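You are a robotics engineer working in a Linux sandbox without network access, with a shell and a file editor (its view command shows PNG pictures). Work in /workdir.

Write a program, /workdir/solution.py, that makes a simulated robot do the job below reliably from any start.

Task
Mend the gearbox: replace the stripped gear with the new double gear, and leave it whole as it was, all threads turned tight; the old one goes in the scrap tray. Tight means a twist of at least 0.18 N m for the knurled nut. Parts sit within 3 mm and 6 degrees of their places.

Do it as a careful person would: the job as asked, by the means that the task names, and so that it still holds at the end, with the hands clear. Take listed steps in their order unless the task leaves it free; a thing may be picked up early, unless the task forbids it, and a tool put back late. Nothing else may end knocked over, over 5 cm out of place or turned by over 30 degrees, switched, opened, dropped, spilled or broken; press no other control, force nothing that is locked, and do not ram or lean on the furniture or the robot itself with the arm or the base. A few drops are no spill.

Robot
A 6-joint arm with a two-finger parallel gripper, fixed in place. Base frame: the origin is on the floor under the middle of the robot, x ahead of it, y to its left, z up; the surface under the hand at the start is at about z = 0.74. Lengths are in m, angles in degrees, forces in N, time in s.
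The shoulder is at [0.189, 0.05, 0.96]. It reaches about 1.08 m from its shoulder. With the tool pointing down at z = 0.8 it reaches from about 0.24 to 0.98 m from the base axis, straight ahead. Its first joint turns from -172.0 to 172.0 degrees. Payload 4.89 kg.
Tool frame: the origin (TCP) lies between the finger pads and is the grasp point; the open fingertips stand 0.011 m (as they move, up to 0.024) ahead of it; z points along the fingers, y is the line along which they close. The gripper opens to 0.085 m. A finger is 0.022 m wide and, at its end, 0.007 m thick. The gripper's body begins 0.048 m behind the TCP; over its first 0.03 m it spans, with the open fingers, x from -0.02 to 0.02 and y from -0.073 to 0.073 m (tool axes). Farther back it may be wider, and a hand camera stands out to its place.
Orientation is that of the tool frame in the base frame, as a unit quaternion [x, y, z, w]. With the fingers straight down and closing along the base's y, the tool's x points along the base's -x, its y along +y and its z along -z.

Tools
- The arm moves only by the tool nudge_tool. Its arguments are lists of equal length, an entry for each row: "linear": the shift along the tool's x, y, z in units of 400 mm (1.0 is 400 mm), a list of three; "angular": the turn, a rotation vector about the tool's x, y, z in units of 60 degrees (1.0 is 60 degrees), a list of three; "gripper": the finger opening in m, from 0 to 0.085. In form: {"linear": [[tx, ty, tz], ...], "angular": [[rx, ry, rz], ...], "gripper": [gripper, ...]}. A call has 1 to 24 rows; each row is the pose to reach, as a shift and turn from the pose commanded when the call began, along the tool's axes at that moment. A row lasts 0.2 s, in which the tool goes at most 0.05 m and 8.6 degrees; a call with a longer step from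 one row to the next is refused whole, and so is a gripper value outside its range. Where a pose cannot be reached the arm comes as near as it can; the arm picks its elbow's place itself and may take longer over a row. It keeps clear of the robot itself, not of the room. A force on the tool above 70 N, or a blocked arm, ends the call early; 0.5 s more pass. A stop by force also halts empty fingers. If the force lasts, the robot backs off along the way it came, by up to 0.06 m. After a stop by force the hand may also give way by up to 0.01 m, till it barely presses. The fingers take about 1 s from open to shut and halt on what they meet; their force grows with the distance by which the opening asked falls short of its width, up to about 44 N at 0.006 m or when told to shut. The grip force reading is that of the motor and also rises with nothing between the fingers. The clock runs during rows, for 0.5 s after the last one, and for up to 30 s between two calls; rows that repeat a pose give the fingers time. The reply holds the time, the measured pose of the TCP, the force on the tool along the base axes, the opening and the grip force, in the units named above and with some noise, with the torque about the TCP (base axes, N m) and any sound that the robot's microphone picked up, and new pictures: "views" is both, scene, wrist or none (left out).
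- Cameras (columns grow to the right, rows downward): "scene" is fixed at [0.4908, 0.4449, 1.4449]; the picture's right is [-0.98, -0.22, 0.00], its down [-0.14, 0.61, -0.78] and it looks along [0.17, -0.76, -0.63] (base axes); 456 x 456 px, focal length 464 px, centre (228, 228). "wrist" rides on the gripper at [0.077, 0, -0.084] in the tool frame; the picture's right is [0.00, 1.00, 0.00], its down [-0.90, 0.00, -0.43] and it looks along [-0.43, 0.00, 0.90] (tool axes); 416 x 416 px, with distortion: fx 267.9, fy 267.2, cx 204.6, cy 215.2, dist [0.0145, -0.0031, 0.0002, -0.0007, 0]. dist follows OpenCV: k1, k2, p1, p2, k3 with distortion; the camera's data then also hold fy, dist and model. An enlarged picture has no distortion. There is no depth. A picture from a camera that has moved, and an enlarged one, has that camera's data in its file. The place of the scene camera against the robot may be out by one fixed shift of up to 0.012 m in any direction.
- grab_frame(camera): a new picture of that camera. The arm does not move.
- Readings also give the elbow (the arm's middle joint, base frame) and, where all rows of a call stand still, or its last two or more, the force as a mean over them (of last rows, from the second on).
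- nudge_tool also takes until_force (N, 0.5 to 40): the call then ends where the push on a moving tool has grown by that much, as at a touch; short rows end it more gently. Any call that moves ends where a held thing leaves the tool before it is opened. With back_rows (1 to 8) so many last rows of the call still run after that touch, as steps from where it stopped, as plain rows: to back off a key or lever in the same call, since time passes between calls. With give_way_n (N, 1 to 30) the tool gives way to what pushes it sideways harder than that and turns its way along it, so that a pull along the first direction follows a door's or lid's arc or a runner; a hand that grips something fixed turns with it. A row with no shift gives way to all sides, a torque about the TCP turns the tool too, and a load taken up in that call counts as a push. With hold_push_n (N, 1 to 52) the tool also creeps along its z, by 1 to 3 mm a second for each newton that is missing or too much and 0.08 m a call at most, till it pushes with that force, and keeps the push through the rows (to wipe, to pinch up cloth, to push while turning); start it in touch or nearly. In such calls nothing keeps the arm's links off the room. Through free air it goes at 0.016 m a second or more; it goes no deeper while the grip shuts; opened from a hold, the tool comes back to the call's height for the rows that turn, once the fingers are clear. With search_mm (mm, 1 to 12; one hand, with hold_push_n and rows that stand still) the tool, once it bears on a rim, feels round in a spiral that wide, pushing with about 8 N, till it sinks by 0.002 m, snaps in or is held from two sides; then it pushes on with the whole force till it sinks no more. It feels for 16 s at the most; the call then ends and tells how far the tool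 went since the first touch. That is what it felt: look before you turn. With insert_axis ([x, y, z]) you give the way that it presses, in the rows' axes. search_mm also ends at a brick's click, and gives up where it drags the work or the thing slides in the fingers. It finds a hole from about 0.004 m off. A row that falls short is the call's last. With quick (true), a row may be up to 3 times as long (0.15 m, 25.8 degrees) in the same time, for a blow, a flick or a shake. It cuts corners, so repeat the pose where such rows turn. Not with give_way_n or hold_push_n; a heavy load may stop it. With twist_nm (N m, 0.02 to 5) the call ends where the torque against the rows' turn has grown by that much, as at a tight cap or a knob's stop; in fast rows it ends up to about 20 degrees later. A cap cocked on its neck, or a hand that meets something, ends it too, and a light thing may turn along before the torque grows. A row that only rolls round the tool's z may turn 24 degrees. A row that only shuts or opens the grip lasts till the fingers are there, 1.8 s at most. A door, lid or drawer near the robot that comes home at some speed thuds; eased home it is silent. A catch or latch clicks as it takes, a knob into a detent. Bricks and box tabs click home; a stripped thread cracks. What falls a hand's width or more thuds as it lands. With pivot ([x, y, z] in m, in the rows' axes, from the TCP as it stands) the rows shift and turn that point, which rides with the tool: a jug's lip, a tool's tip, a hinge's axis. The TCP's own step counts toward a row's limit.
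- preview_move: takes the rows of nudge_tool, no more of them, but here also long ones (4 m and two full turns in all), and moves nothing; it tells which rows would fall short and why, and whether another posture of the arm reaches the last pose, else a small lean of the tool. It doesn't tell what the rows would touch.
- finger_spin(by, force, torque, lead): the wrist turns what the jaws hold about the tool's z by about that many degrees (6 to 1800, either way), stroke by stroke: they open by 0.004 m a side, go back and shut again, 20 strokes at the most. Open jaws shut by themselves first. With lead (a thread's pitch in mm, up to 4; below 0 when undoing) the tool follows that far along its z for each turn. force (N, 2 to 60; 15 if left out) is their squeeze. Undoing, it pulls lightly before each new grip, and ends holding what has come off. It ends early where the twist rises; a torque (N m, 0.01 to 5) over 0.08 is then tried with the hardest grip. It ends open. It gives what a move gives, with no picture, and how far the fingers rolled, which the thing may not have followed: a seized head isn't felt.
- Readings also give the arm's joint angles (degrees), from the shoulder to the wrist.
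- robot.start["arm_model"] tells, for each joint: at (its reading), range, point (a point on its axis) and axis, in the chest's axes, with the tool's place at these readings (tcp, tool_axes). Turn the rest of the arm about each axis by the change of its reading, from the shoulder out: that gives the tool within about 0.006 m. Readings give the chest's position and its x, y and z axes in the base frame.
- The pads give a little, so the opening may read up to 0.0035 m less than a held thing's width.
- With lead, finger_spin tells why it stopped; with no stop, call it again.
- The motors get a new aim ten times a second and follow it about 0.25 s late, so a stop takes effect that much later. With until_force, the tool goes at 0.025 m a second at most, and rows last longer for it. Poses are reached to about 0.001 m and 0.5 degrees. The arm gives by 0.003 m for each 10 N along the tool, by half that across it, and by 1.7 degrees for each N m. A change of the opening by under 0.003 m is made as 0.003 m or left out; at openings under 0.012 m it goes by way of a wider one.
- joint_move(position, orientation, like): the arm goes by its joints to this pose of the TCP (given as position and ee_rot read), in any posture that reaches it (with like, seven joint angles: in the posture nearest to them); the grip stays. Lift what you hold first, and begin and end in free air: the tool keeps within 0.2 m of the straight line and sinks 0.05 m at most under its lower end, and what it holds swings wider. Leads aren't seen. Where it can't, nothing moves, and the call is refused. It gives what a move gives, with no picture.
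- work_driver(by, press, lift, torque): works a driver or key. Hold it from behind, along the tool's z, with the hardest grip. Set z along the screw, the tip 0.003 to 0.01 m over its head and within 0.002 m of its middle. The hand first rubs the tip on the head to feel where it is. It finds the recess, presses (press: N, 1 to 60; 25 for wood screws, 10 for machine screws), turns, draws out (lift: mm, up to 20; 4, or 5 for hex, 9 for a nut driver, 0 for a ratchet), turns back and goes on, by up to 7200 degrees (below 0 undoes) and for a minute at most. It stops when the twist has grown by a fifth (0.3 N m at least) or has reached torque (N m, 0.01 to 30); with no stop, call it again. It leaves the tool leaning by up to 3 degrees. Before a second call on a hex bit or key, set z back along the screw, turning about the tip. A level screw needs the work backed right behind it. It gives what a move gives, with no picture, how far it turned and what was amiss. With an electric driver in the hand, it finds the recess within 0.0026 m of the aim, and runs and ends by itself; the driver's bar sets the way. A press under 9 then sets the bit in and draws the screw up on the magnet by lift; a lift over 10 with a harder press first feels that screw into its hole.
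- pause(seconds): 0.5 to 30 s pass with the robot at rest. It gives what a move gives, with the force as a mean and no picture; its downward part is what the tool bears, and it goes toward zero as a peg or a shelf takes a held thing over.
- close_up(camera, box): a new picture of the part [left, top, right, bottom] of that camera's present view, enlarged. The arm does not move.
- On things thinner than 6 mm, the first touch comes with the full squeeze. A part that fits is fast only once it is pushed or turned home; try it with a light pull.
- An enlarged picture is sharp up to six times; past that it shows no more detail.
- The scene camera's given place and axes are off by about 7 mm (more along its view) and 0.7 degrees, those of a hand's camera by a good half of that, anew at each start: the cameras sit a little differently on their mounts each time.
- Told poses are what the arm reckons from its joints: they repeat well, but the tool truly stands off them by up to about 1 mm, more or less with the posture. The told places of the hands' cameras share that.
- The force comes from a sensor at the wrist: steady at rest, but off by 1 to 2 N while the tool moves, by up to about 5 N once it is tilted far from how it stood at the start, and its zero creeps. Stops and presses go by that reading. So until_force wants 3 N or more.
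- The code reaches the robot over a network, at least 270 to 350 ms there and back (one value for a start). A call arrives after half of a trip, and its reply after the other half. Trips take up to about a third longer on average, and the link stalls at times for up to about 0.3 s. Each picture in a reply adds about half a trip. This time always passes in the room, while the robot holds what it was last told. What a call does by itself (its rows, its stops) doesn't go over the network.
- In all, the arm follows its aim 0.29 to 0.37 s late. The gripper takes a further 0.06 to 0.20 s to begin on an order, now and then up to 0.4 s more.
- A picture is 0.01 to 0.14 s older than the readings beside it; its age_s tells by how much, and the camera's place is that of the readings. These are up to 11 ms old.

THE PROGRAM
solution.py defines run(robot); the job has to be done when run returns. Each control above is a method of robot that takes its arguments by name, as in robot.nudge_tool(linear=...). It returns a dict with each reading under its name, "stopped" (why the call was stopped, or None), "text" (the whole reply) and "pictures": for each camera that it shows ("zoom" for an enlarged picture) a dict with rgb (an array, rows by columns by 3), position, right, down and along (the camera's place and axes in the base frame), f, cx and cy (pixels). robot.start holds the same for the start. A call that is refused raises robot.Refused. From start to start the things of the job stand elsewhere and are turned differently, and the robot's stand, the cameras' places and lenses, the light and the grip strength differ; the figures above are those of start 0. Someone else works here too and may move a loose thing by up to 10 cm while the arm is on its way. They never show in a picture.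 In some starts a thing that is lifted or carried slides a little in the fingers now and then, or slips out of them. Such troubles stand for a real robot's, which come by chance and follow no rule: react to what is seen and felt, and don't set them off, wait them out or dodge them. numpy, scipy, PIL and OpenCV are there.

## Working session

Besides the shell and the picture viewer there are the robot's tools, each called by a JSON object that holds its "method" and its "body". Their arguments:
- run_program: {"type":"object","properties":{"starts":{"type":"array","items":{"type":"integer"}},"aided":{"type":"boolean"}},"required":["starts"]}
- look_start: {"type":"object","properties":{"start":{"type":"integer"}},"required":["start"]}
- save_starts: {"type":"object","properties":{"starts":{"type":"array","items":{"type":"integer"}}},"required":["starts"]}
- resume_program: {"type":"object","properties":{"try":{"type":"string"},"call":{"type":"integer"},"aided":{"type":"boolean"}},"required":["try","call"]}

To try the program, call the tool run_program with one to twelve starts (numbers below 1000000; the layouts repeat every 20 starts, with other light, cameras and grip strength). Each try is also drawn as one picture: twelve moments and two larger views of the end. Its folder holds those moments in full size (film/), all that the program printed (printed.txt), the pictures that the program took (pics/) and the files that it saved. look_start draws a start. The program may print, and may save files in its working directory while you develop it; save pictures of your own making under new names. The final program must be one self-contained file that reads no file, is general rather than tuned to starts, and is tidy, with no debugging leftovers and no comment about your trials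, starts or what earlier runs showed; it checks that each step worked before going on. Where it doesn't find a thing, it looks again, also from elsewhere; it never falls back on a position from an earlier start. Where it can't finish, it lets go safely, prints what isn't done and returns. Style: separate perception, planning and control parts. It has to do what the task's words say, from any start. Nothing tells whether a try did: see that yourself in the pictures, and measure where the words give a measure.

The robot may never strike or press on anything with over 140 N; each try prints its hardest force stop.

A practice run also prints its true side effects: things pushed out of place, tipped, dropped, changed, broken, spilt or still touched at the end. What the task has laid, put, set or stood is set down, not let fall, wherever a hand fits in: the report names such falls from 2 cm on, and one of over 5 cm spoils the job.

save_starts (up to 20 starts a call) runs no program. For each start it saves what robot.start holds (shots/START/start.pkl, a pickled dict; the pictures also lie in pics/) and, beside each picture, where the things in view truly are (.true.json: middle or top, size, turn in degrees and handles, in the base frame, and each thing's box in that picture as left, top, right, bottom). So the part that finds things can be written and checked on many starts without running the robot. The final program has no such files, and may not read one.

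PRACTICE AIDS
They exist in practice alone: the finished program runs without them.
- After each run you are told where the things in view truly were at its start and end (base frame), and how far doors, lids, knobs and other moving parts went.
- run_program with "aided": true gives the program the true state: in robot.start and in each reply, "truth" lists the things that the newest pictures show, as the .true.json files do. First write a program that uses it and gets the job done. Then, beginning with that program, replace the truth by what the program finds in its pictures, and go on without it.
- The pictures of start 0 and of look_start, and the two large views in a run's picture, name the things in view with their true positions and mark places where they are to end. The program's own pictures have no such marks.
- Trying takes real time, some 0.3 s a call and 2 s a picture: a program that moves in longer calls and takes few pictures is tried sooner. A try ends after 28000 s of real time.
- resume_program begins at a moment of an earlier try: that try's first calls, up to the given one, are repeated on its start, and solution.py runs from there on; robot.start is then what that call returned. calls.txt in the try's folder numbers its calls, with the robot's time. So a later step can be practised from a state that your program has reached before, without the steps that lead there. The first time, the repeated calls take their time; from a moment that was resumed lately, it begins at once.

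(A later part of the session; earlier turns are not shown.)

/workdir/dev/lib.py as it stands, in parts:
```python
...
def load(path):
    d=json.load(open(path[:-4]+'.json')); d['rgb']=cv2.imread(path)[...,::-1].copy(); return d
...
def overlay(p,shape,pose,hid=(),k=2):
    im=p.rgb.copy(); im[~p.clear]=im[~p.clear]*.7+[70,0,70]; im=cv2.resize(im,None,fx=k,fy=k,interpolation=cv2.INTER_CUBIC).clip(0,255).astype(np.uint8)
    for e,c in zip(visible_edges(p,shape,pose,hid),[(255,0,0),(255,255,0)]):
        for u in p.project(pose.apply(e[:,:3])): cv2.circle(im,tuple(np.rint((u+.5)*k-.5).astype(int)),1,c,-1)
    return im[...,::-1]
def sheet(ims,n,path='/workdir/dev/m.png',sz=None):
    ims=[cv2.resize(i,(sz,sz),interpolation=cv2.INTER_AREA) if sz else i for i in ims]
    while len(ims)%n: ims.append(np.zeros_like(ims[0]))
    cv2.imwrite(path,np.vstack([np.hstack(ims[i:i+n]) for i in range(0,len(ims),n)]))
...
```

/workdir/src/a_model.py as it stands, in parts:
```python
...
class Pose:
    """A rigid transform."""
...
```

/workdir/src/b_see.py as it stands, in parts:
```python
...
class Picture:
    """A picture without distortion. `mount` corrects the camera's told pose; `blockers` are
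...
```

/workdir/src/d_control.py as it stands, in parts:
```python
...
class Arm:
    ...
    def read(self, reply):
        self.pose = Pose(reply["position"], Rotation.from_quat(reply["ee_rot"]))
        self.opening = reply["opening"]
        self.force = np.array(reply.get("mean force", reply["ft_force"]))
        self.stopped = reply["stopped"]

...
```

```bash
cd /workdir && cut -c1-230 runs/010_start0/printed.txt | head -230 | tail -205
```

```text
Done: measure the gearbox.
== step 2 take off the first nut after call 16 real 32
  > take_out knurled nut
  > survey
   #17 t42 nudge  -> [ 585.  -354.9 1135.4] yaw-179.5 F[-0.6 -0.8 -0.2] Tz0.01 o85.1 
  > pick_from_gearbox knurled nut
  > sight_gearbox
   #19 t50 nudge  -> [ 582.9 -354.6  875.5] yaw90.0 F[-0.4  0.1 -0.1] Tz0.01 o85.1 
    fit1 #20 PLATE_SHAPE q1.00 [ 585.08 -348.16  785.24] yaw -90.00 tilt [0.   0.01] | d [0.26 0.17 0.01]
   #21 t53 nudge  -> [ 585.2 -421.2  873.7] yaw90.1 F[0.4 0.2 0.4] Tz0.01 o42.4 
   #22 t56 nudge {'until_force': 5.0} -> [ 585.6 -421.4  843.6] yaw90.1 F[-0.2 -0.6  0.1] Tz0.02 o42.4 
  > unscrew knurled nut 
   #23 t110 finge {'by': -720, 'force': 30, 'torque': 1.0, 'lead': -1.0} -> [ 584.8 -421.9  846.2] yaw-89.9 F[ 0.39 -0.72 -0.44] Tz0.00 o38.7 fingers rolled: -720.0 | strokes: 5
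   #24 t175 finge {'by': -720, 'force': 30, 'torque': 1.0, 'lead': -1.0} -> [ 584.9 -422.3  848.8] yaw-89.6 F[-0.05 -1.   -0.59] Tz0.00 o38.7 fingers rolled: -720.0 | strokes: 5
   #25 t239 finge {'by': -720, 'force': 30, 'torque': 1.0, 'lead': -1.0} -> [ 584.6 -423.2  850.8] yaw-89.3 F[ 1.4  -0.22 -0.34] Tz-0.01 o38.7 fingers rolled: -720.0 | strokes: 5
   #26 t258 finge {'by': -720, 'force': 30, 'torque': 1.0, 'lead': -1.0} -> [ 584.6 -422.1  855.9] yaw-79.3 F[-0.1 -0.7 -0.6] Tz-0.01 o25.9 fingers rolled: -190.0 | strokes: 2 | stopped: it has come off its thread and is still hel
  > draw_off knurled nut
   #27 t259 nudge {'until_force': 7.0, 'give_way_n': 3} -> [ 584.7 -422.1  860. ] yaw-79.3 F[ 0.  -0.5 -0.8] Tz-0.01 o25.9 
  > park
  > set_down 
   #28 t261 nudge  -> [ 584.7 -421.9  867.3] yaw-79.3 F[-0.1 -0.9 -0.7] Tz-0.02 o25.9 
   #29 t265 nudge  -> [ 530.5 -386.8  867.7] yaw-174.2 F[ 1.1 -1.8 -1.1] Tz0.00 o25.9 
   #30 t268 nudge  -> [ 476.9 -351.1  867.8] yaw89.8 F[ 0.2 -0.7 -0.9] Tz0.00 o25.9 
   #31 t270 nudge  -> [ 477.  -350.2  812.8] yaw89.8 F[-0.5 -0.7  0.5] Tz0.00 o25.9 
   #32 t272 nudge {'until_force': 4.0} -> [ 477.1 -350.2  789.9] yaw89.8 F[ 0.5 -0.6 -0.3] Tz0.00 o25.9 
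   #33 t275 nudge {'until_force': 4.0} -> [ 477.  -350.2  777.4] yaw89.8 F[ 0.5 -0.5  0.5] Tz-0.01 o25.9 stopped in row 11: FORCE
   #34 t277 nudge  -> [ 477.  -350.2  777.4] yaw89.8 F[ 0.53 -0.46  0.05] Tz-0.01 o41.6 
   #35 t279 nudge  -> [ 476.8 -350.1  837.9] yaw89.8 F[ 0.7 -0.4 -0.1] Tz-0.02 o41.6 
Done: take off the first nut.
== step 3 take off the second nut after call 35 real 284
  > take_out knurled nut
  > survey
   #36 t281 nudge  -> [ 477.  -350.2  863.3] yaw90.3 F[ 0.  -0.9 -1.1] Tz-0.01 o85.1 
   #37 t284 nudge  -> [ 585.5 -354.6 1135.6] yaw-179.3 F[ 0.4 -0.9 -0.3] Tz-0.02 o85.1 
      TRUE knurled nut (0.477, -0.35, 0.757) -91.0 0
  > pick_from_gearbox knurled nut
  > sight_gearbox
   #39 t293 nudge  -> [ 582.8 -354.5  875.1] yaw90.2 F[0.4 0.  0.2] Tz-0.01 o85.1 
    fit2 #40 PLATE_SHAPE q1.00 [ 584.89 -348.43  785.24] yaw -90.14 tilt [0.   0.01] | d [-0.19 -0.27  0.01]
   #41 t295 nudge  -> [ 584.8 -275.3  873. ] yaw90.2 F[ 0.7 -1.5 -0.5] Tz-0.03 o41.6 
   #42 t298 nudge {'until_force': 5.0} -> [ 584.8 -275.4  843.5] yaw90.2 F[ 0.1 -0.6 -0.3] Tz0.00 o41.6 
  > unscrew knurled nut 
   #43 t353 finge {'by': -720, 'force': 30, 'torque': 1.0, 'lead': -1.0} -> [ 584.6 -276.3  845.9] yaw-90.2 F[ 0.43 -0.72 -0.74] Tz-0.02 o38.7 fingers rolled: -720.0 | strokes: 5
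   #44 t417 finge {'by': -720, 'force': 30, 'torque': 1.0, 'lead': -1.0} -> [ 584.9 -276.7  847.8] yaw-89.8 F[ 0.2  -0.52 -0.31] Tz-0.01 o38.7 fingers rolled: -720.0 | strokes: 5
   #45 t481 finge {'by': -720, 'force': 30, 'torque': 1.0, 'lead': -1.0} -> [ 585.  -276.5  849.7] yaw-89.8 F[ 0.31 -0.12 -0.48] Tz-0.02 o38.7 fingers rolled: -720.0 | strokes: 5
   #46 t500 finge {'by': -720, 'force': 30, 'torque': 1.0, 'lead': -1.0} -> [ 585.3 -276.5  855.6] yaw-69.6 F[ 0.3 -0.3 -1. ] Tz-0.02 o25.9 fingers rolled: -200.0 | strokes: 2 | stopped: it has come off its thread and is still hel
  > draw_off knurled nut
   #47 t501 nudge {'until_force': 7.0, 'give_way_n': 3} -> [ 585.  -276.5  859.7] yaw-69.6 F[ 0.6 -0.6 -0.8] Tz-0.03 o25.9 
  > park
  > set_down 
   #48 t503 nudge  -> [ 585.1 -276.8  867.2] yaw-69.6 F[ 0.3 -0.4 -1.1] Tz-0.02 o25.9 
   #49 t507 nudge  -> [ 530.8 -271.2  867.4] yaw-169.3 F[ 1.3 -0.5 -1.2] Tz-0.03 o25.9 
   #50 t510 nudge  -> [ 476.5 -267.2  867.7] yaw89.8 F[ 0.6 -0.7 -1. ] Tz-0.02 o25.9 
   #51 t512 nudge  -> [ 476.7 -266.8  812.7] yaw89.9 F[ 0.8 -0.7 -0.2] Tz-0.01 o25.9 
   #52 t514 nudge {'until_force': 4.0} -> [ 476.5 -266.7  790. ] yaw89.9 F[ 0.2 -0.5  0. ] Tz-0.01 o25.9 
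   #53 t518 nudge {'until_force': 4.0} -> [ 476.7 -266.6  776.3] yaw89.9 F[ 0.4 -0.5  0. ] Tz-0.03 o25.9 stopped in row 11: FORCE
   #54 t519 nudge  -> [ 476.7 -266.6  776.3] yaw89.9 F[ 0.39 -0.5  -0.5 ] Tz-0.01 o41.6 
   #55 t521 nudge  -> [ 475.4 -265.6  836.3] yaw89.9 F[ 0.2 -0.6 -0.5] Tz-0.03 o41.6 
Done: take off the second nut.
== step 4 take off the bridge after call 55 real 510
  > take_out bearing bridge
  > survey
   #56 t523 nudge  -> [ 475.5 -265.8  863.9] yaw89.9 F[ 0.4 -0.5 -0.1] Tz-0.03 o85.1 
   #57 t526 nudge  -> [ 586.  -355.6 1135.1] yaw-179.5 F[ 0.  -1.3 -0.7] Tz-0.03 o85.1 
      TRUE knurled nut (0.477, -0.267, 0.757) -92.0 0
  > pick_from_gearbox bearing bridge
  > sight_gearbox
   #59 t535 nudge  -> [ 583.5 -355.   875.1] yaw90.0 F[ 0.5 -1.   0. ] Tz-0.02 o85.1 
    fit3 #60 PLATE_SHAPE q0.99 [ 584.85 -348.24  785.24] yaw -90.09 tilt [0.   0.01] | d [-0.04  0.19  0.01]
   #61 t537 nudge  -> [ 585.3 -348.3  864.7] yaw89.7 F[-0.2 -1.1 -0.2] Tz-0.03 o44.5 
   #62 t540 nudge {'until_force': 5.0} -> [ 584.7 -348.5  834.2] yaw89.7 F[ 0.7 -0.7 -0.2] Tz-0.02 o44.5 
   #63 t542 nudge  -> [ 584.7 -348.6  834.5] yaw89.6 F[ 0.64 -0.48  0.03] Tz-0.03 o28.0 
  > draw_off bearing bridge
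   #64 t545 nudge {'until_force': 7.0, 'give_way_n': 3} -> [ 585.2 -348.2  856.7] yaw89.6 F[ 0.7 -0.7 -1.1] Tz-0.04 o28.0 
  > park
  > set_down 
   #65 t547 nudge  -> [ 585.  -348.3  864.2] yaw89.6 F[ 0.6 -0.7 -1.5] Tz-0.04 o28.0 
   #66 t550 nudge  -> [ 681.4 -493.9  864. ] yaw90.2 F[ 0.3 -0.9 -0.8] Tz-0.04 o28.0 
   #67 t552 nudge  -> [ 681.6 -495.   808.9] yaw90.2 F[ 1.4 -0.2 -0.7] Tz-0.01 o28.0 
   #68 t554 nudge {'until_force': 4.0} -> [ 681.5 -494.9  786.7] yaw90.1 F[ 0.4  0.1 -1.3] Tz-0.03 o28.0 
   #69 t557 nudge {'until_force': 4.0} -> [ 681.6 -494.5  774.8] yaw90.1 F[ 0.4 -0.5  0. ] Tz-0.04 o28.0 stopped in row 10: FORCE
   #70 t558 nudge  -> [ 681.6 -494.4  774.8] yaw90.1 F[ 0.47 -0.64 -0.38] Tz-0.03 o44.0 
   #71 t560 nudge  -> [ 681.5 -494.5  834.9] yaw90.1 F[ 0.3 -0.5 -0.5] Tz-0.02 o44.0 
Done: take off the bridge.
== step 5 take off the output gear after call 71 real 540
  > take_out output gear
  > survey
   #72 t561 nudge  -> [ 680.6 -495.1  864. ] yaw90.2 F[ 0.7 -0.9 -0.9] Tz-0.03 o85.1 
   #73 t565 nudge  -> [ 583.9 -356.1 1135.3] yaw-179.4 F[ 0.5 -0.7 -0.9] Tz-0.02 o85.1 
      TRUE bearing bridge (0.682, -0.496, 0.754) -90.0 0
  > pick_from_gearbox output gear
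  > sight_gearbox
   #75 t574 nudge  -> [ 582.6 -355.6  875.3] yaw89.8 F[ 0.4 -0.3 -0.3] Tz-0.04 o85.1 
    fit4 #76 PLATE_SHAPE q1.00 [ 584.97 -348.15  785.23] yaw -90.08 tilt [0.   0.01] | d [0.11 0.09 0.  ]
   #77 t576 nudge  -> [ 584.8 -380.7  863.5] yaw89.8 F[ 0.7 -0.4 -0.7] Tz-0.04 o30.4 
   #78 t579 nudge {'until_force': 5.0} -> [ 584.9 -380.7  832.9] yaw89.8 F[ 1.1 -0.2 -0.4] Tz-0.02 o30.4 
   #79 t582 nudge  -> [ 584.9 -380.7  833.1] yaw89.8 F[ 1.08 -0.27 -0.34] Tz-0.02 o14.1 
  > draw_off output gear
   #80 t584 nudge {'until_force': 7.0, 'give_way_n': 3} -> [ 584.7 -380.7  857.4] yaw89.8 F[ 0.2 -1.  -0.9] Tz-0.05 o14.1 
  > park
  > set_down 
   #81 t586 nudge  -> [ 584.7 -380.7  875.6] yaw89.8 F[ 0.  -0.1 -1.1] Tz-0.04 o14.1 
   #82 t588 nudge  -> [ 686.8 -350.   875.4] yaw89.9 F[-0.6 -1.1 -0.7] Tz-0.03 o14.1 
   #83 t590 nudge  -> [ 687.  -350.6  820.1] yaw89.9 F[ 0.6 -1.1 -0.6] Tz-0.03 o14.1 
   #84 t592 nudge {'until_force': 4.0} -> [ 686.8 -350.7  797.2] yaw89.9 F[ 0.4 -0.7  0.2] Tz-0.01 o14.1 
   #85 t595 nudge {'until_force': 4.0} -> [ 687.3 -350.8  785. ] yaw89.8 F[ 0.3 -0.9  0.1] Tz-0.02 o14.1 stopped in row 12: FORCE
   #86 t598 nudge  -> [ 687.3 -350.8  785.1] yaw89.8 F[ 0.49 -0.74 -0.07] Tz-0.03 o29.6 
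   #87 t599 nudge  -> [ 686.6 -350.5  844.7] yaw89.8 F[ 0.7 -1.  -0.9] Tz-0.04 o29.6 
Done: take off the output gear.
== step 6 put the stripped gear in the scrap tray after call 87 real 568
  > scrap
  > survey
   #88 t601 nudge  -> [ 686.9 -350.4  864.2] yaw89.8 F[-0.5 -0.2 -0.8] Tz-0.05 o84.8 
   #89 t605 nudge  -> [ 584.2 -355.9 1135.2] yaw-179.4 F[ 0.1  0.2 -0.4] Tz-0.04 o84.8 
      TRUE output gear (0.687, -0.352, 0.763) -90.0 0
  > pick_from_gearbox stripped gear
  > sight_gearbox
   #91 t613 nudge  -> [ 582.7 -354.8  875.6] yaw90.2 F[ 0.  -0.5 -0.4] Tz-0.02 o84.8 
    fit5 #92 PLATE_SHAPE q1.00 [ 584.98 -348.59  785.24] yaw -90.09 tilt [0.   0.01] | d [ 0.01 -0.44  0.01]
   #93 t616 nudge  -> [ 584.4 -344.7  863.6] yaw89.4 F[-0.3 -1.2  0.3] Tz-0.02 o38.7 
   #94 t617 nudge  -> [ 584.4 -345.3  851.6] yaw89.4 F[ 0.6 -1.   0.2] Tz-0.01 o38.7 
   #95 t620 nudge {'until_force': 5.0} -> [ 584.2 -345.3  821.6] yaw89.4 F[ 0.4 -1.  -0.2] Tz-0.03 o38.7 
   #96 t622 nudge  -> [ 584.3 -345.3  821.8] yaw89.4 F[ 0.79 -1.06  0.01] Tz-0.03 o22.7 
  > draw_off stripped gear
   #97 t626 nudge {'until_force': 7.0, 'give_way_n': 3} -> [ 584.4 -345.5  856.5] yaw89.4 F[ 0.4  0.2 -0.8] Tz-0.03 o22.7 
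  > sight_tray
   #98 t628 nudge  -> [ 585.1 -345.1  873.9] yaw89.4 F[ 0.2 -0.7 -1.6] Tz-0.04 o22.7 
   #99 t630 nudge  -> [ 606.3 -186.8  895.5] yaw89.8 F[ 0.9 -1.1 -1.1] Tz-0.04 o22.7 
      TRUE stripped gear (0.606, -0.188, 0.872) -90.0 0
  > set_down 
   #101 t633 nudge  -> [ 604.9 -129.8  873.5] yaw89.8 F[-0.2 -1.3 -0.5] Tz-0.02 o22.7 
   #102 t635 nudge  -> [ 604.2 -130.2  822.8] yaw89.8 F[ 0.4 -0.4  0.5] Tz-0.02 o22.7 
   #103 t637 nudge {'until_force': 4.0} -> [ 604.3 -130.2  799.2] yaw89.8 F[-0.1 -1.   0.1] Tz-0.03 o22.7 
   #104 t640 nudge {'until_force': 4.0} -> [ 604.6 -130.3  787.9] yaw89.8 F[ 0.6 -0.7 -0.4] Tz-0.02 o22.7 stopped in row 11: FORCE
   #105 t642 nudge  -> [ 604.6 -130.3  787.9] yaw89.8 F[ 0.34 -0.6  -0.48] Tz-0.02 o39.2 
   #106 t644 nudge  -> [ 604.2 -130.2  847.5] yaw89.8 F[ 0.1  0.1 -0.9] Tz-0.04 o39.2 
Done: put the stripped gear in the scrap tray.
== step 7 fit the new gear after call 106 real 599
  > put_back new double gear
  > pick_from_board new double gear
  > find new double gear
   #107 t645 nudge  -> [ 604.2 -130.4  864.1] yaw89.8 F[ 0.  -0.5 -0.3] Tz-0.04 o85.1 
   #108 t649 nudge  -> [ 584.4 -355.2 1135.9] yaw-179.5 F[ 0.6  0.  -0.6] Tz-0.04 o85.1 
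      TRUE stripped gear (0.605, -0.131, 0.764) -90.0 0
   #110 t653 nudge  -> [ 573.7 -566.6  864.1] yaw-179.9 F[-0.4 -0.1 -0.3] Tz-0.02 o38.7 
   #111 t654 nudge  -> [ 574.  -566.4  843.9] yaw-179.9 F[ 0.4  0.  -0.2] Tz-0.02 o38.7 
  > sight new double gear
    fit6 #112 DOUBLE_SHAPE q0.93 [ 574.21 -565.07  750.09] yaw -1.95 tilt [0.   0.01] | d [ 0.31 -0.34 -0.13]
   #113 t656 nudge  -> [ 573.7 -565.   828.9] yaw172.7 F[-0.5 -0.4 -0.2] Tz-0.03 o38.7 
   #114 t660 nudge {'until_force': 5.0} -> [ 573.6 -564.9  784.4] yaw172.7 F[-0.1 -0.4  0.2] Tz-0.03 o38.7 
   #115 t662 nudge  -> [ 573.6 -565.   783.8] yaw172.7 F[ 0.   -0.33  1.01] Tz-0.04 o22.7 
   #116 t665 nudge  -> [ 573.5 -564.5  809.3] yaw172.7 F[ 0.7 -0.3 -1.2] Tz-0.03 o22.7 
  > sight_gearbox
   #117 t666 nudge  -> [ 573.5 -564.7  873.5] yaw172.7 F[ 0.6 -0.7 -0.7] Tz-0.03 o22.7 
   #118 t670 nudge  -> [ 508.3 -355.1  876.4] yaw89.8 F[ 0.8 -0.2 -0.8] Tz-0.02 o22.7 
      TRUE double gear (0.508, -0.356, 0.853) 89.0 0
    fit7 #119 PLATE_SHAPE q1.00 [ 584.58 -348.01  785.23] yaw -90.34 tilt [-0. -0.] | d [-0.4   0.58 -0.  ]
  > check_grip
      TRUE double gear (0.508, -0.357, 0.852) 89.0 0
    fit8 #120 DOUBLE_SHAPE q0.96 [ 508.9  -355.63  841.82] yaw -84.19 tilt [-0.   -0.43] | d [ 0.51  0.08 -1.01]
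    held True [ -0.53  -0.5  -34.58] yaw -174.03 tilt [-0.43 -0.16]
  > slide_on new double gear 
   #121 t673 nudge  -> [ 584.3 -343.4  875. ] yaw90.3 F[-0.4 -0.6 -1. ] Tz-0.04 o22.7 
   #122 t674 nudge  -> [ 584.3 -344.   859.5] yaw90.3 F[-0.2 -0.7  0.3] Tz-0.02 o22.7 
   #123 t680 nudge {'until_force': 7.0, 'give_way_n': 2} -> [ 584.7 -344.7  824.7] yaw90.3 F[ 0.1 -0.5 -0.3] Tz-0.03 o22.7 
   #124 t682 nudge {'until_force': 7.0, 'give_way_n': 2} -> [ 584.8 -344.8  821.7] yaw90.3 F[ 0.9 -0.7  1.5] Tz-0.02 o22.7 stopped in row 4: FORCE
   #125 t684 nudge {'until_force': 7.0, 'give_way_n': 2} -> [ 584.7 -344.8  821.7] yaw90.3 F[ 1.  -0.7  1.5] Tz-0.03 o22.7 stopped in row 2: FORCE
   #126 t686 nudge  -> [ 584.8 -344.8  821.7] yaw90.3 F[ 0.95 -0.44  0.63] Tz-0.02 o39.2 
   #127 t687 nudge  -> [ 584.9 -344.7  881.9] yaw90.3 F[ 0.2 -0.8 -0.7] Tz-0.04 o39.2 
Done: fit the new gear.
== step 8 fit the output gear after call 127 real 631
  > put_back output gear
  > pick_from_board output gear
   #128 t689 nudge  -> [ 687.2 -350.1  863.4] yaw89.8 F[ 0.5 -0.6 -0.8] Tz-0.03 o30.4 
   #129 t690 nudge  -> [ 687.5 -350.9  845.1] yaw89.8 F[ 0.3  0.  -0.3] Tz-0.02 o30.4 
  > sight output gear
      TRUE double gear (0.585, -0.346, 0.798) 89.0 0
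    fit9 #130 OUTPUT_SHAPE q0.95 [ 687.32 -351.    750.07] yaw 0.02 tilt [ 0.05 -0.  ] | d [ 0.17 -0.15 -0.16]
   #131 t692 nudge  -> [ 687.6 -351.   830.1] yaw89.8 F[ 0.1 -0.6  0. ] Tz-0.02 o30.4 
   #132 t696 nudge {'until_force': 5.0} -> [ 687.2 -351.6  785.4] yaw89.8 F[ 0.1 -0.4  0.6] Tz-0.02 o30.4 
   #133 t699 nudge  -> [ 687.3 -351.6  785.4] yaw89.4 F[0.11 0.13 0.43] Tz-0.03 o14.1 
   #134 t701 nudge  -> [ 687.1 -351.4  810. ] yaw89.4 F[ 0.3 -0.1 -1.6] Tz-0.03 o14.1 
  > sight_gearbox
   #135 t703 nudge  -> [ 687.1 -351.1  875.4] yaw89.4 F[ 0.4 -0.2 -0.5] Tz-0.03 o14.1 
   #136 t704 nudge  -> [ 658.  -354.7  875.7] yaw89.8 F[ 0.8  0.1 -1.1] Tz-0.03 o14.1 
      TRUE output gear (0.658, -0.355, 0.853) -90.0 0
    fit10 #137 PLATE_SHAPE q0.95 [ 585.48 -348.01  785.23] yaw -90.02 tilt [ 0. -0.] | d [ 0.9  0.  -0. ]
  > check_grip
    fit11 #138 OUTPUT_SHAPE q0.95 [ 658.47 -354.51  839.74] yaw 0.50 tilt [ 0.11 -0.21] | d [ 0.46 -0.35 -0.79]
    held True [  0.2   -0.47 -35.96] yaw -89.34 tilt [-0.21 -0.11]
  > slide_on output gear 
   #139 t708 nudge  -> [ 584.8 -381.1  876.4] yaw89.4 F[ 0.8  0.1 -1.7] Tz-0.03 o14.1 
   #140 t709 nudge  -> [ 585.1 -380.8  860.8] yaw89.4 F[0.2 0.3 0. ] Tz-0.01 o14.1 
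   #141 t714 nudge {'until_force': 7.0, 'give_way_n': 2} -> [ 584.8 -381.7  833.2] yaw89.3 F[ 0.3 -0.5  0.3] Tz-0.03 o14.1 stopped in row 21: FORCE
   #142 t716 nudge {'until_force': 7.0, 'give_way_n': 2} -> [ 584.8 -381.7  833.2] yaw89.3 F[ 0.5 -0.2  0.6] Tz-0.03 o14.1 stopped in row 3: FORCE
   #143 t718 nudge  -> [ 584.8 -381.7  833.2] yaw89.3 F[ 0.35 -0.17 -0.2 ] Tz-0.03 o29.6 
   #144 t720 nudge  -> [ 584.8 -381.5  892.7] yaw89.3 F[-0.1 -0.5 -0.6] Tz-0.03 o29.6 
Done: fit the output gear.
== step 9 fit the bridge after call 144 real 655
  > put_back bearing bridge
  > pick_from_board bearing bridge
   #145 t721 nudge  -> [ 682.5 -494.4  864. ] yaw90.2 F[ 0.3  0.5 -0.5] Tz-0.03 o43.5 
   #146 t723 nudge  -> [ 681.5 -494.6  835.2] yaw90.2 F[ 0.7 -0.6  0.2] Tz-0.02 o43.5 
  > sight bearing bridge
      TRUE output gear (0.585, -0.382, 0.811) -90.0 0
```

View /workdir/runs/010_start0/film.png

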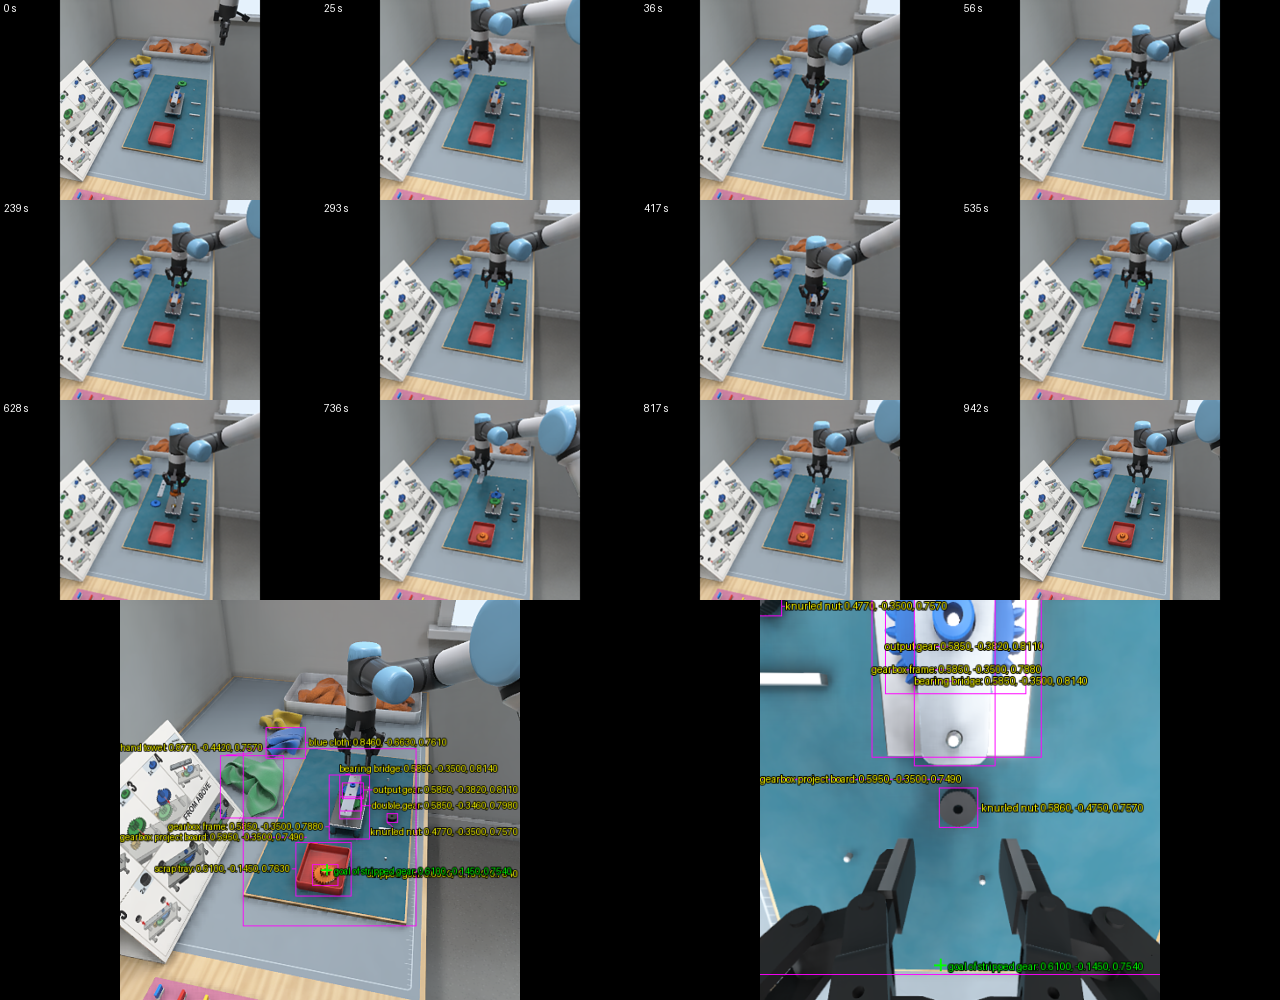

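```bash
cd /workdir && cut -c1-200 runs/010_start0/printed.txt | sed -n '231,275p'; grep -E "fit[0-9]+ .*NUT|held|TRUE knurled" runs/010_start0/printed.txt | cut -c1-170 | tail -42; ls runs/010_start0 | head -60 | tr '\n' ' '
```

```text
    fit12 #147 BRIDGE_SHAPE q0.91 [ 681.65 -494.18  750.3 ] yaw -89.63 tilt [ 0.   -0.06] | d [0.19 1.96 0.07]
   #148 t725 nudge  -> [ 681.8 -494.6  819.6] yaw90.2 F[-0.1 -0.3  0.2] Tz-0.02 o43.5 
   #149 t729 nudge {'until_force': 5.0} -> [ 681.7 -493.7  774.6] yaw90.2 F[0.3 0.1 0. ] Tz-0.02 o43.5 
   #150 t732 nudge  -> [ 681.7 -493.7  774.9] yaw90.4 F[-0.17 -0.12 -0.01] Tz0.01 o28.0 
   #151 t734 nudge  -> [ 681.7 -494.4  799.9] yaw90.4 F[ 0.1 -0.5 -1.4] Tz-0.04 o28.0 
  > sight_gearbox
   #152 t736 nudge  -> [ 681.8 -494.1  864.8] yaw90.4 F[ 0.6 -0.3 -1.1] Tz-0.03 o28.0 
   #153 t738 nudge  -> [ 658.3 -354.7  875.3] yaw90.4 F[ 0.7 -0.7 -0.7] Tz-0.02 o28.0 
      TRUE bearing bridge (0.658, -0.356, 0.854) -90.0 0
    fit13 #154 PLATE_SHAPE q0.96 [ 585.4  -347.89  785.23] yaw -90.07 tilt [ 0. -0.] | d [-0.08  0.12  0.  ]
  > check_grip
    fit14 #155 BRIDGE_SHAPE q0.94 [ 658.75 -355.05  850.7 ] yaw -89.62 tilt [0.59 0.11] | d [0.48 0.1  0.07]
    held True [ -0.32  -0.48 -24.6 ] yaw 179.98 tilt [ 0.02 -0.51]
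  > slide_on bearing bridge 
   #156 t742 nudge  -> [ 585.2 -347.5  864.5] yaw89.8 F[ 0.6 -0.8 -0.6] Tz-0.03 o28.0 
   #157 t743 nudge  -> [ 585.2 -347.6  859.1] yaw89.8 F[ 0.2 -0.6 -0.4] Tz-0.03 o28.0 
   #158 t748 nudge {'until_force': 7.0, 'give_way_n': 2} -> [ 585.2 -348.2  835.1] yaw89.8 F[ 0.  -0.3  1.2] Tz-0.04 o28.0 stopped in row 19: FORCE
   #159 t749 nudge {'until_force': 7.0, 'give_way_n': 2} -> [ 585.2 -348.2  835.1] yaw89.8 F[ 0.1 -0.2  0.1] Tz-0.02 o28.0 stopped in row 3: FORCE
   #160 t751 nudge  -> [ 585.3 -348.2  835.1] yaw89.8 F[ 0.08 -0.49  0.32] Tz-0.03 o44.0 
   #161 t753 nudge  -> [ 585.  -347.7  894.5] yaw89.8 F[-0.1 -0.4 -0.3] Tz-0.04 o44.0 
Done: fit the bridge.
== step 10 tighten the first nut after call 161 real 679
  > put_back knurled nut
  > pick_from_board knurled nut
   #162 t755 nudge  -> [ 476.8 -266.8  863.2] yaw89.8 F[ 0.2 -0.6  0. ] Tz-0.03 o41.3 
   #163 t756 nudge  -> [ 477.  -266.9  836.3] yaw89.8 F[-0.1 -0.3  0.5] Tz-0.03 o41.3 
  > sight knurled nut
    fit15 #164 NUT_SHAPE q0.60 [ 477.54 -265.15  750.25] yaw -0.00 tilt [0.   0.04] | d [0.42 2.57 0.02]
   #165 t758 nudge  -> [ 477.5 -264.8  820.6] yaw89.8 F[ 0.1 -0.6 -0.3] Tz-0.03 o41.3 
   #166 t762 nudge {'until_force': 5.0} -> [ 478.  -265.2  775.3] yaw89.8 F[ 0.2 -0.2  0.2] Tz-0.03 o41.3 
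   #167 t764 nudge  -> [ 478.2 -265.1  775.6] yaw89.8 F[-0.05 -0.67  0.24] Tz-0.02 o25.9 
   #168 t766 nudge  -> [ 478.  -264.6  800.5] yaw89.8 F[ 0.4 -0.8 -0.8] Tz-0.03 o25.9 
  > sight_gearbox
   #169 t768 nudge  -> [ 477.9 -265.8  865.6] yaw89.8 F[-0.2  0.  -1.4] Tz-0.04 o25.9 
   #170 t770 nudge  -> [ 508.  -354.7  875.6] yaw89.8 F[ 0.5  0.1 -0.8] Tz-0.03 o25.9 
      TRUE knurled nut (0.508, -0.356, 0.857) -92.0 1
    fit16 #171 PLATE_SHAPE q1.00 [ 584.54 -348.15  785.23] yaw -90.35 tilt [-0. -0.] | d [-0.86 -0.26 -0.  ]
  > check_grip
    fit17 #172 NUT_SHAPE q0.60 [ 508.54 -357.49  848.68] yaw -0.04 tilt [1.04 4.22] | d [ 0.47 -2.74 -1.55]
    held True [ -2.79  -0.48 -26.92] yaw -89.88 tilt [ 4.22 -1.19]
  > park
  > set_down 
   #173 t775 nudge  -> [ 584.7 -476.   866.9] yaw90.0 F[-0.2  0.5 -0.5] Tz-0.03 o25.9 
   #174 t776 nudge  -> [ 584.8 -475.7  812.5] yaw90.0 F[ 0.3  0.2 -0.6] Tz-0.03 o25.9 
   #175 t778 nudge {'until_force': 4.0} -> [ 583.6 -475.1  788.6] yaw89.5 F[ 0.9 -0.7  0.1] Tz-0.02 o25.9 
      TRUE knurled nut (0.585, -0.277, 0.825) -90.0 0
      TRUE knurled nut (0.585, -0.423, 0.825) -90.0 0
   #26 t258 finge {'by': -720, 'force': 30, 'torque': 1.0, 'lead': -1.0} -> [ 584.6 -422.1  855.9] yaw-79.3 F[-0.1 -0.7 -0.6] Tz-0.01 o25.9 fingers rolled: -190.0 | strok
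      TRUE knurled nut (0.477, -0.35, 0.757) -91.0 0
   #46 t500 finge {'by': -720, 'force': 30, 'torque': 1.0, 'lead': -1.0} -> [ 585.3 -276.5  855.6] yaw-69.6 F[ 0.3 -0.3 -1. ] Tz-0.02 o25.9 fingers rolled: -200.0 | strok
      TRUE knurled nut (0.477, -0.267, 0.757) -92.0 0
    held True [ -0.53  -0.5  -34.58] yaw -174.03 tilt [-0.43 -0.16]
    held True [  0.2   -0.47 -35.96] yaw -89.34 tilt [-0.21 -0.11]
    held True [ -0.32  -0.48 -24.6 ] yaw 179.98 tilt [ 0.02 -0.51]
    fit15 #164 NUT_SHAPE q0.60 [ 477.54 -265.15  750.25] yaw -0.00 tilt [0.   0.04] | d [0.42 2.57 0.02]
      TRUE knurled nut (0.508, -0.356, 0.857) -92.0 1
    fit17 #172 NUT_SHAPE q0.60 [ 508.54 -357.49  848.68] yaw -0.04 tilt [1.04 4.22] | d [ 0.47 -2.74 -1.55]
    held True [ -2.79  -0.48 -26.92] yaw -89.88 tilt [ 4.22 -1.19]
      TRUE knurled nut (0.584, -0.475, 0.757) -91.0 0
    fit18 #180 NUT_SHAPE q0.66 [ 584.06 -473.96  750.27] yaw 0.00 tilt [0.   0.03] | d [0.37 2.5  0.04]
      TRUE knurled nut (0.658, -0.356, 0.857) -91.0 2
    fit20 #188 NUT_SHAPE q0.69 [ 658.5  -357.99  847.73] yaw -0.43 tilt [-1.38  4.94] | d [ 0.6  -3.26 -2.  ]
    held True [ -3.3   -0.62 -27.38] yaw -89.95 tilt [4.77 1.42]
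      TRUE knurled nut (0.585, -0.475, 0.757) -92.0 0
    fit21 #196 NUT_SHAPE q0.63 [ 584.98 -473.64  750.26] yaw -0.00 tilt [0.01 0.04] | d [-0.41  2.85  0.03]
      TRUE knurled nut (0.658, -0.355, 0.857) -92.0 1
    fit23 #204 NUT_SHAPE q0.63 [ 658.31 -356.48  849.01] yaw 0.40 tilt [-0.17  4.36] | d [ 0.61 -2.67 -1.12]
    held True [ -2.66  -0.6  -26.39] yaw -89.84 tilt [4.53 0.15]
      TRUE knurled nut (0.585, -0.476, 0.757) -94.0 0
    fit24 #212 NUT_SHAPE q0.61 [ 585.57 -474.35  750.25] yaw -0.00 tilt [0.   0.05] | d [0.32 2.55 0.02]
      TRUE knurled nut (0.659, -0.356, 0.857) -95.0 1
    fit26 #220 NUT_SHAPE q0.64 [ 658.83 -357.96  848.39] yaw -0.56 tilt [1.81 4.89] | d [ 0.4  -3.23 -1.84]
    held True [ -3.39  -0.41 -27.21] yaw -90.24 tilt [ 4.98 -1.86]
      TRUE knurled nut (0.584, -0.475, 0.757) -93.0 0
    fit27 #228 NUT_SHAPE q0.65 [ 583.85 -473.56  750.25] yaw -0.00 tilt [0.   0.05] | d [0.05 3.06 0.03]
      TRUE knurled nut (0.658, -0.356, 0.857) -93.0 2
    fit29 #236 NUT_SHAPE q0.67 [ 658.79 -357.56  848.  ] yaw 0.02 tilt [-0.48  4.8 ] | d [ 0.62 -2.61 -1.53]
    held True [ -2.94  -0.62 -27.2 ] yaw -89.82 tilt [4.96 0.33]
      TRUE knurled nut (0.585, -0.475, 0.757) -94.0 0
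    fit30 #244 NUT_SHAPE q0.61 [ 585.66 -474.03  750.25] yaw -0.00 tilt [0.   0.04] | d [-0.24  3.28  0.03]
      TRUE knurled nut (0.659, -0.356, 0.857) -95.0 2
    fit32 #252 NUT_SHAPE q0.70 [ 659.03 -357.26  847.99] yaw 0.04 tilt [-0.98  4.74] | d [ 0.4  -3.33 -2.03]
    held True [ -3.02  -0.4  -27.61] yaw -89.80 tilt [4.65 0.91]
calls.txt film film.png fit001.pkl fit002.pkl fit003.pkl fit004.pkl fit005.pkl fit006.pkl fit007.pkl fit008.pkl fit009.pkl fit010.pkl fit011.pkl fit012.pkl fit013.pkl fit014.pkl fit015.pkl fit016.pkl fit017.pkl fit018.pkl fit019.pkl fit020.pkl fit021.pkl fit022.pkl fit023.pkl fit024.pkl fit025.pkl fit026.pkl fit027.pkl fit028.pkl fit029.pkl fit030.pkl fit031.pkl fit032.pkl pics printed.txt solution.py state00.txt state01.txt state02.txt state03.txt state04.txt state05.txt state06.txt state07.txt state08.txt state09.txt state10.txt 
```

```bash
cd /workdir && cat >> dev/lib.py <<'EOF'
import pickle
def loadfit(path):
    d=pickle.load(open(path,'rb')); p=Picture.__new__(Picture); p.rgb=d['rgb'].astype(np.float32)
    p.hsv=cv2.cvtColor(cv2.GaussianBlur(p.rgb,(0,0),0.7)/255,cv2.COLOR_RGB2HSV); p.focal=d['f']; p.centre=d['c']; p.told=Pose(*d['told']); p.camera=Pose(*d['cam']); p.clear=d['clear']
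    p.tool=Pose(*d['tool']); p.opening=d['opening']; p.shape=globals()[d['shape']]; p.colour=globals()[d['colour']]; p.guess=Pose(*d['guess']); p.pose=Pose(*d['pose']); p.q=d['q']; p.plays=d['plays']; p.board_z=d['board_z']; p.name=d['shape']
    return p
EOF
cat > dev/sf.py <<'EOF'
exec(open('/workdir/dev/lib.py').read())
run=sys.argv[1]; n=int(sys.argv[2]); ims=[]
for i in sys.argv[3:]:
    p=loadfit(f'/workdir/runs/{run}/fit{int(i):03d}.pkl'); im=np.ascontiguousarray(overlay(p,p.shape,p.pose,k=2)); cv2.putText(im,f'{i} q{p.q:.2f}',(5,30),0,1,(0,255,255),2); ims.append(im)
sheet(ims,n,sz=1300//n if n>1 else None)
EOF
python3 dev/sf.py 010_start0 2 15 17 18 20
```

```text
(no output)
```

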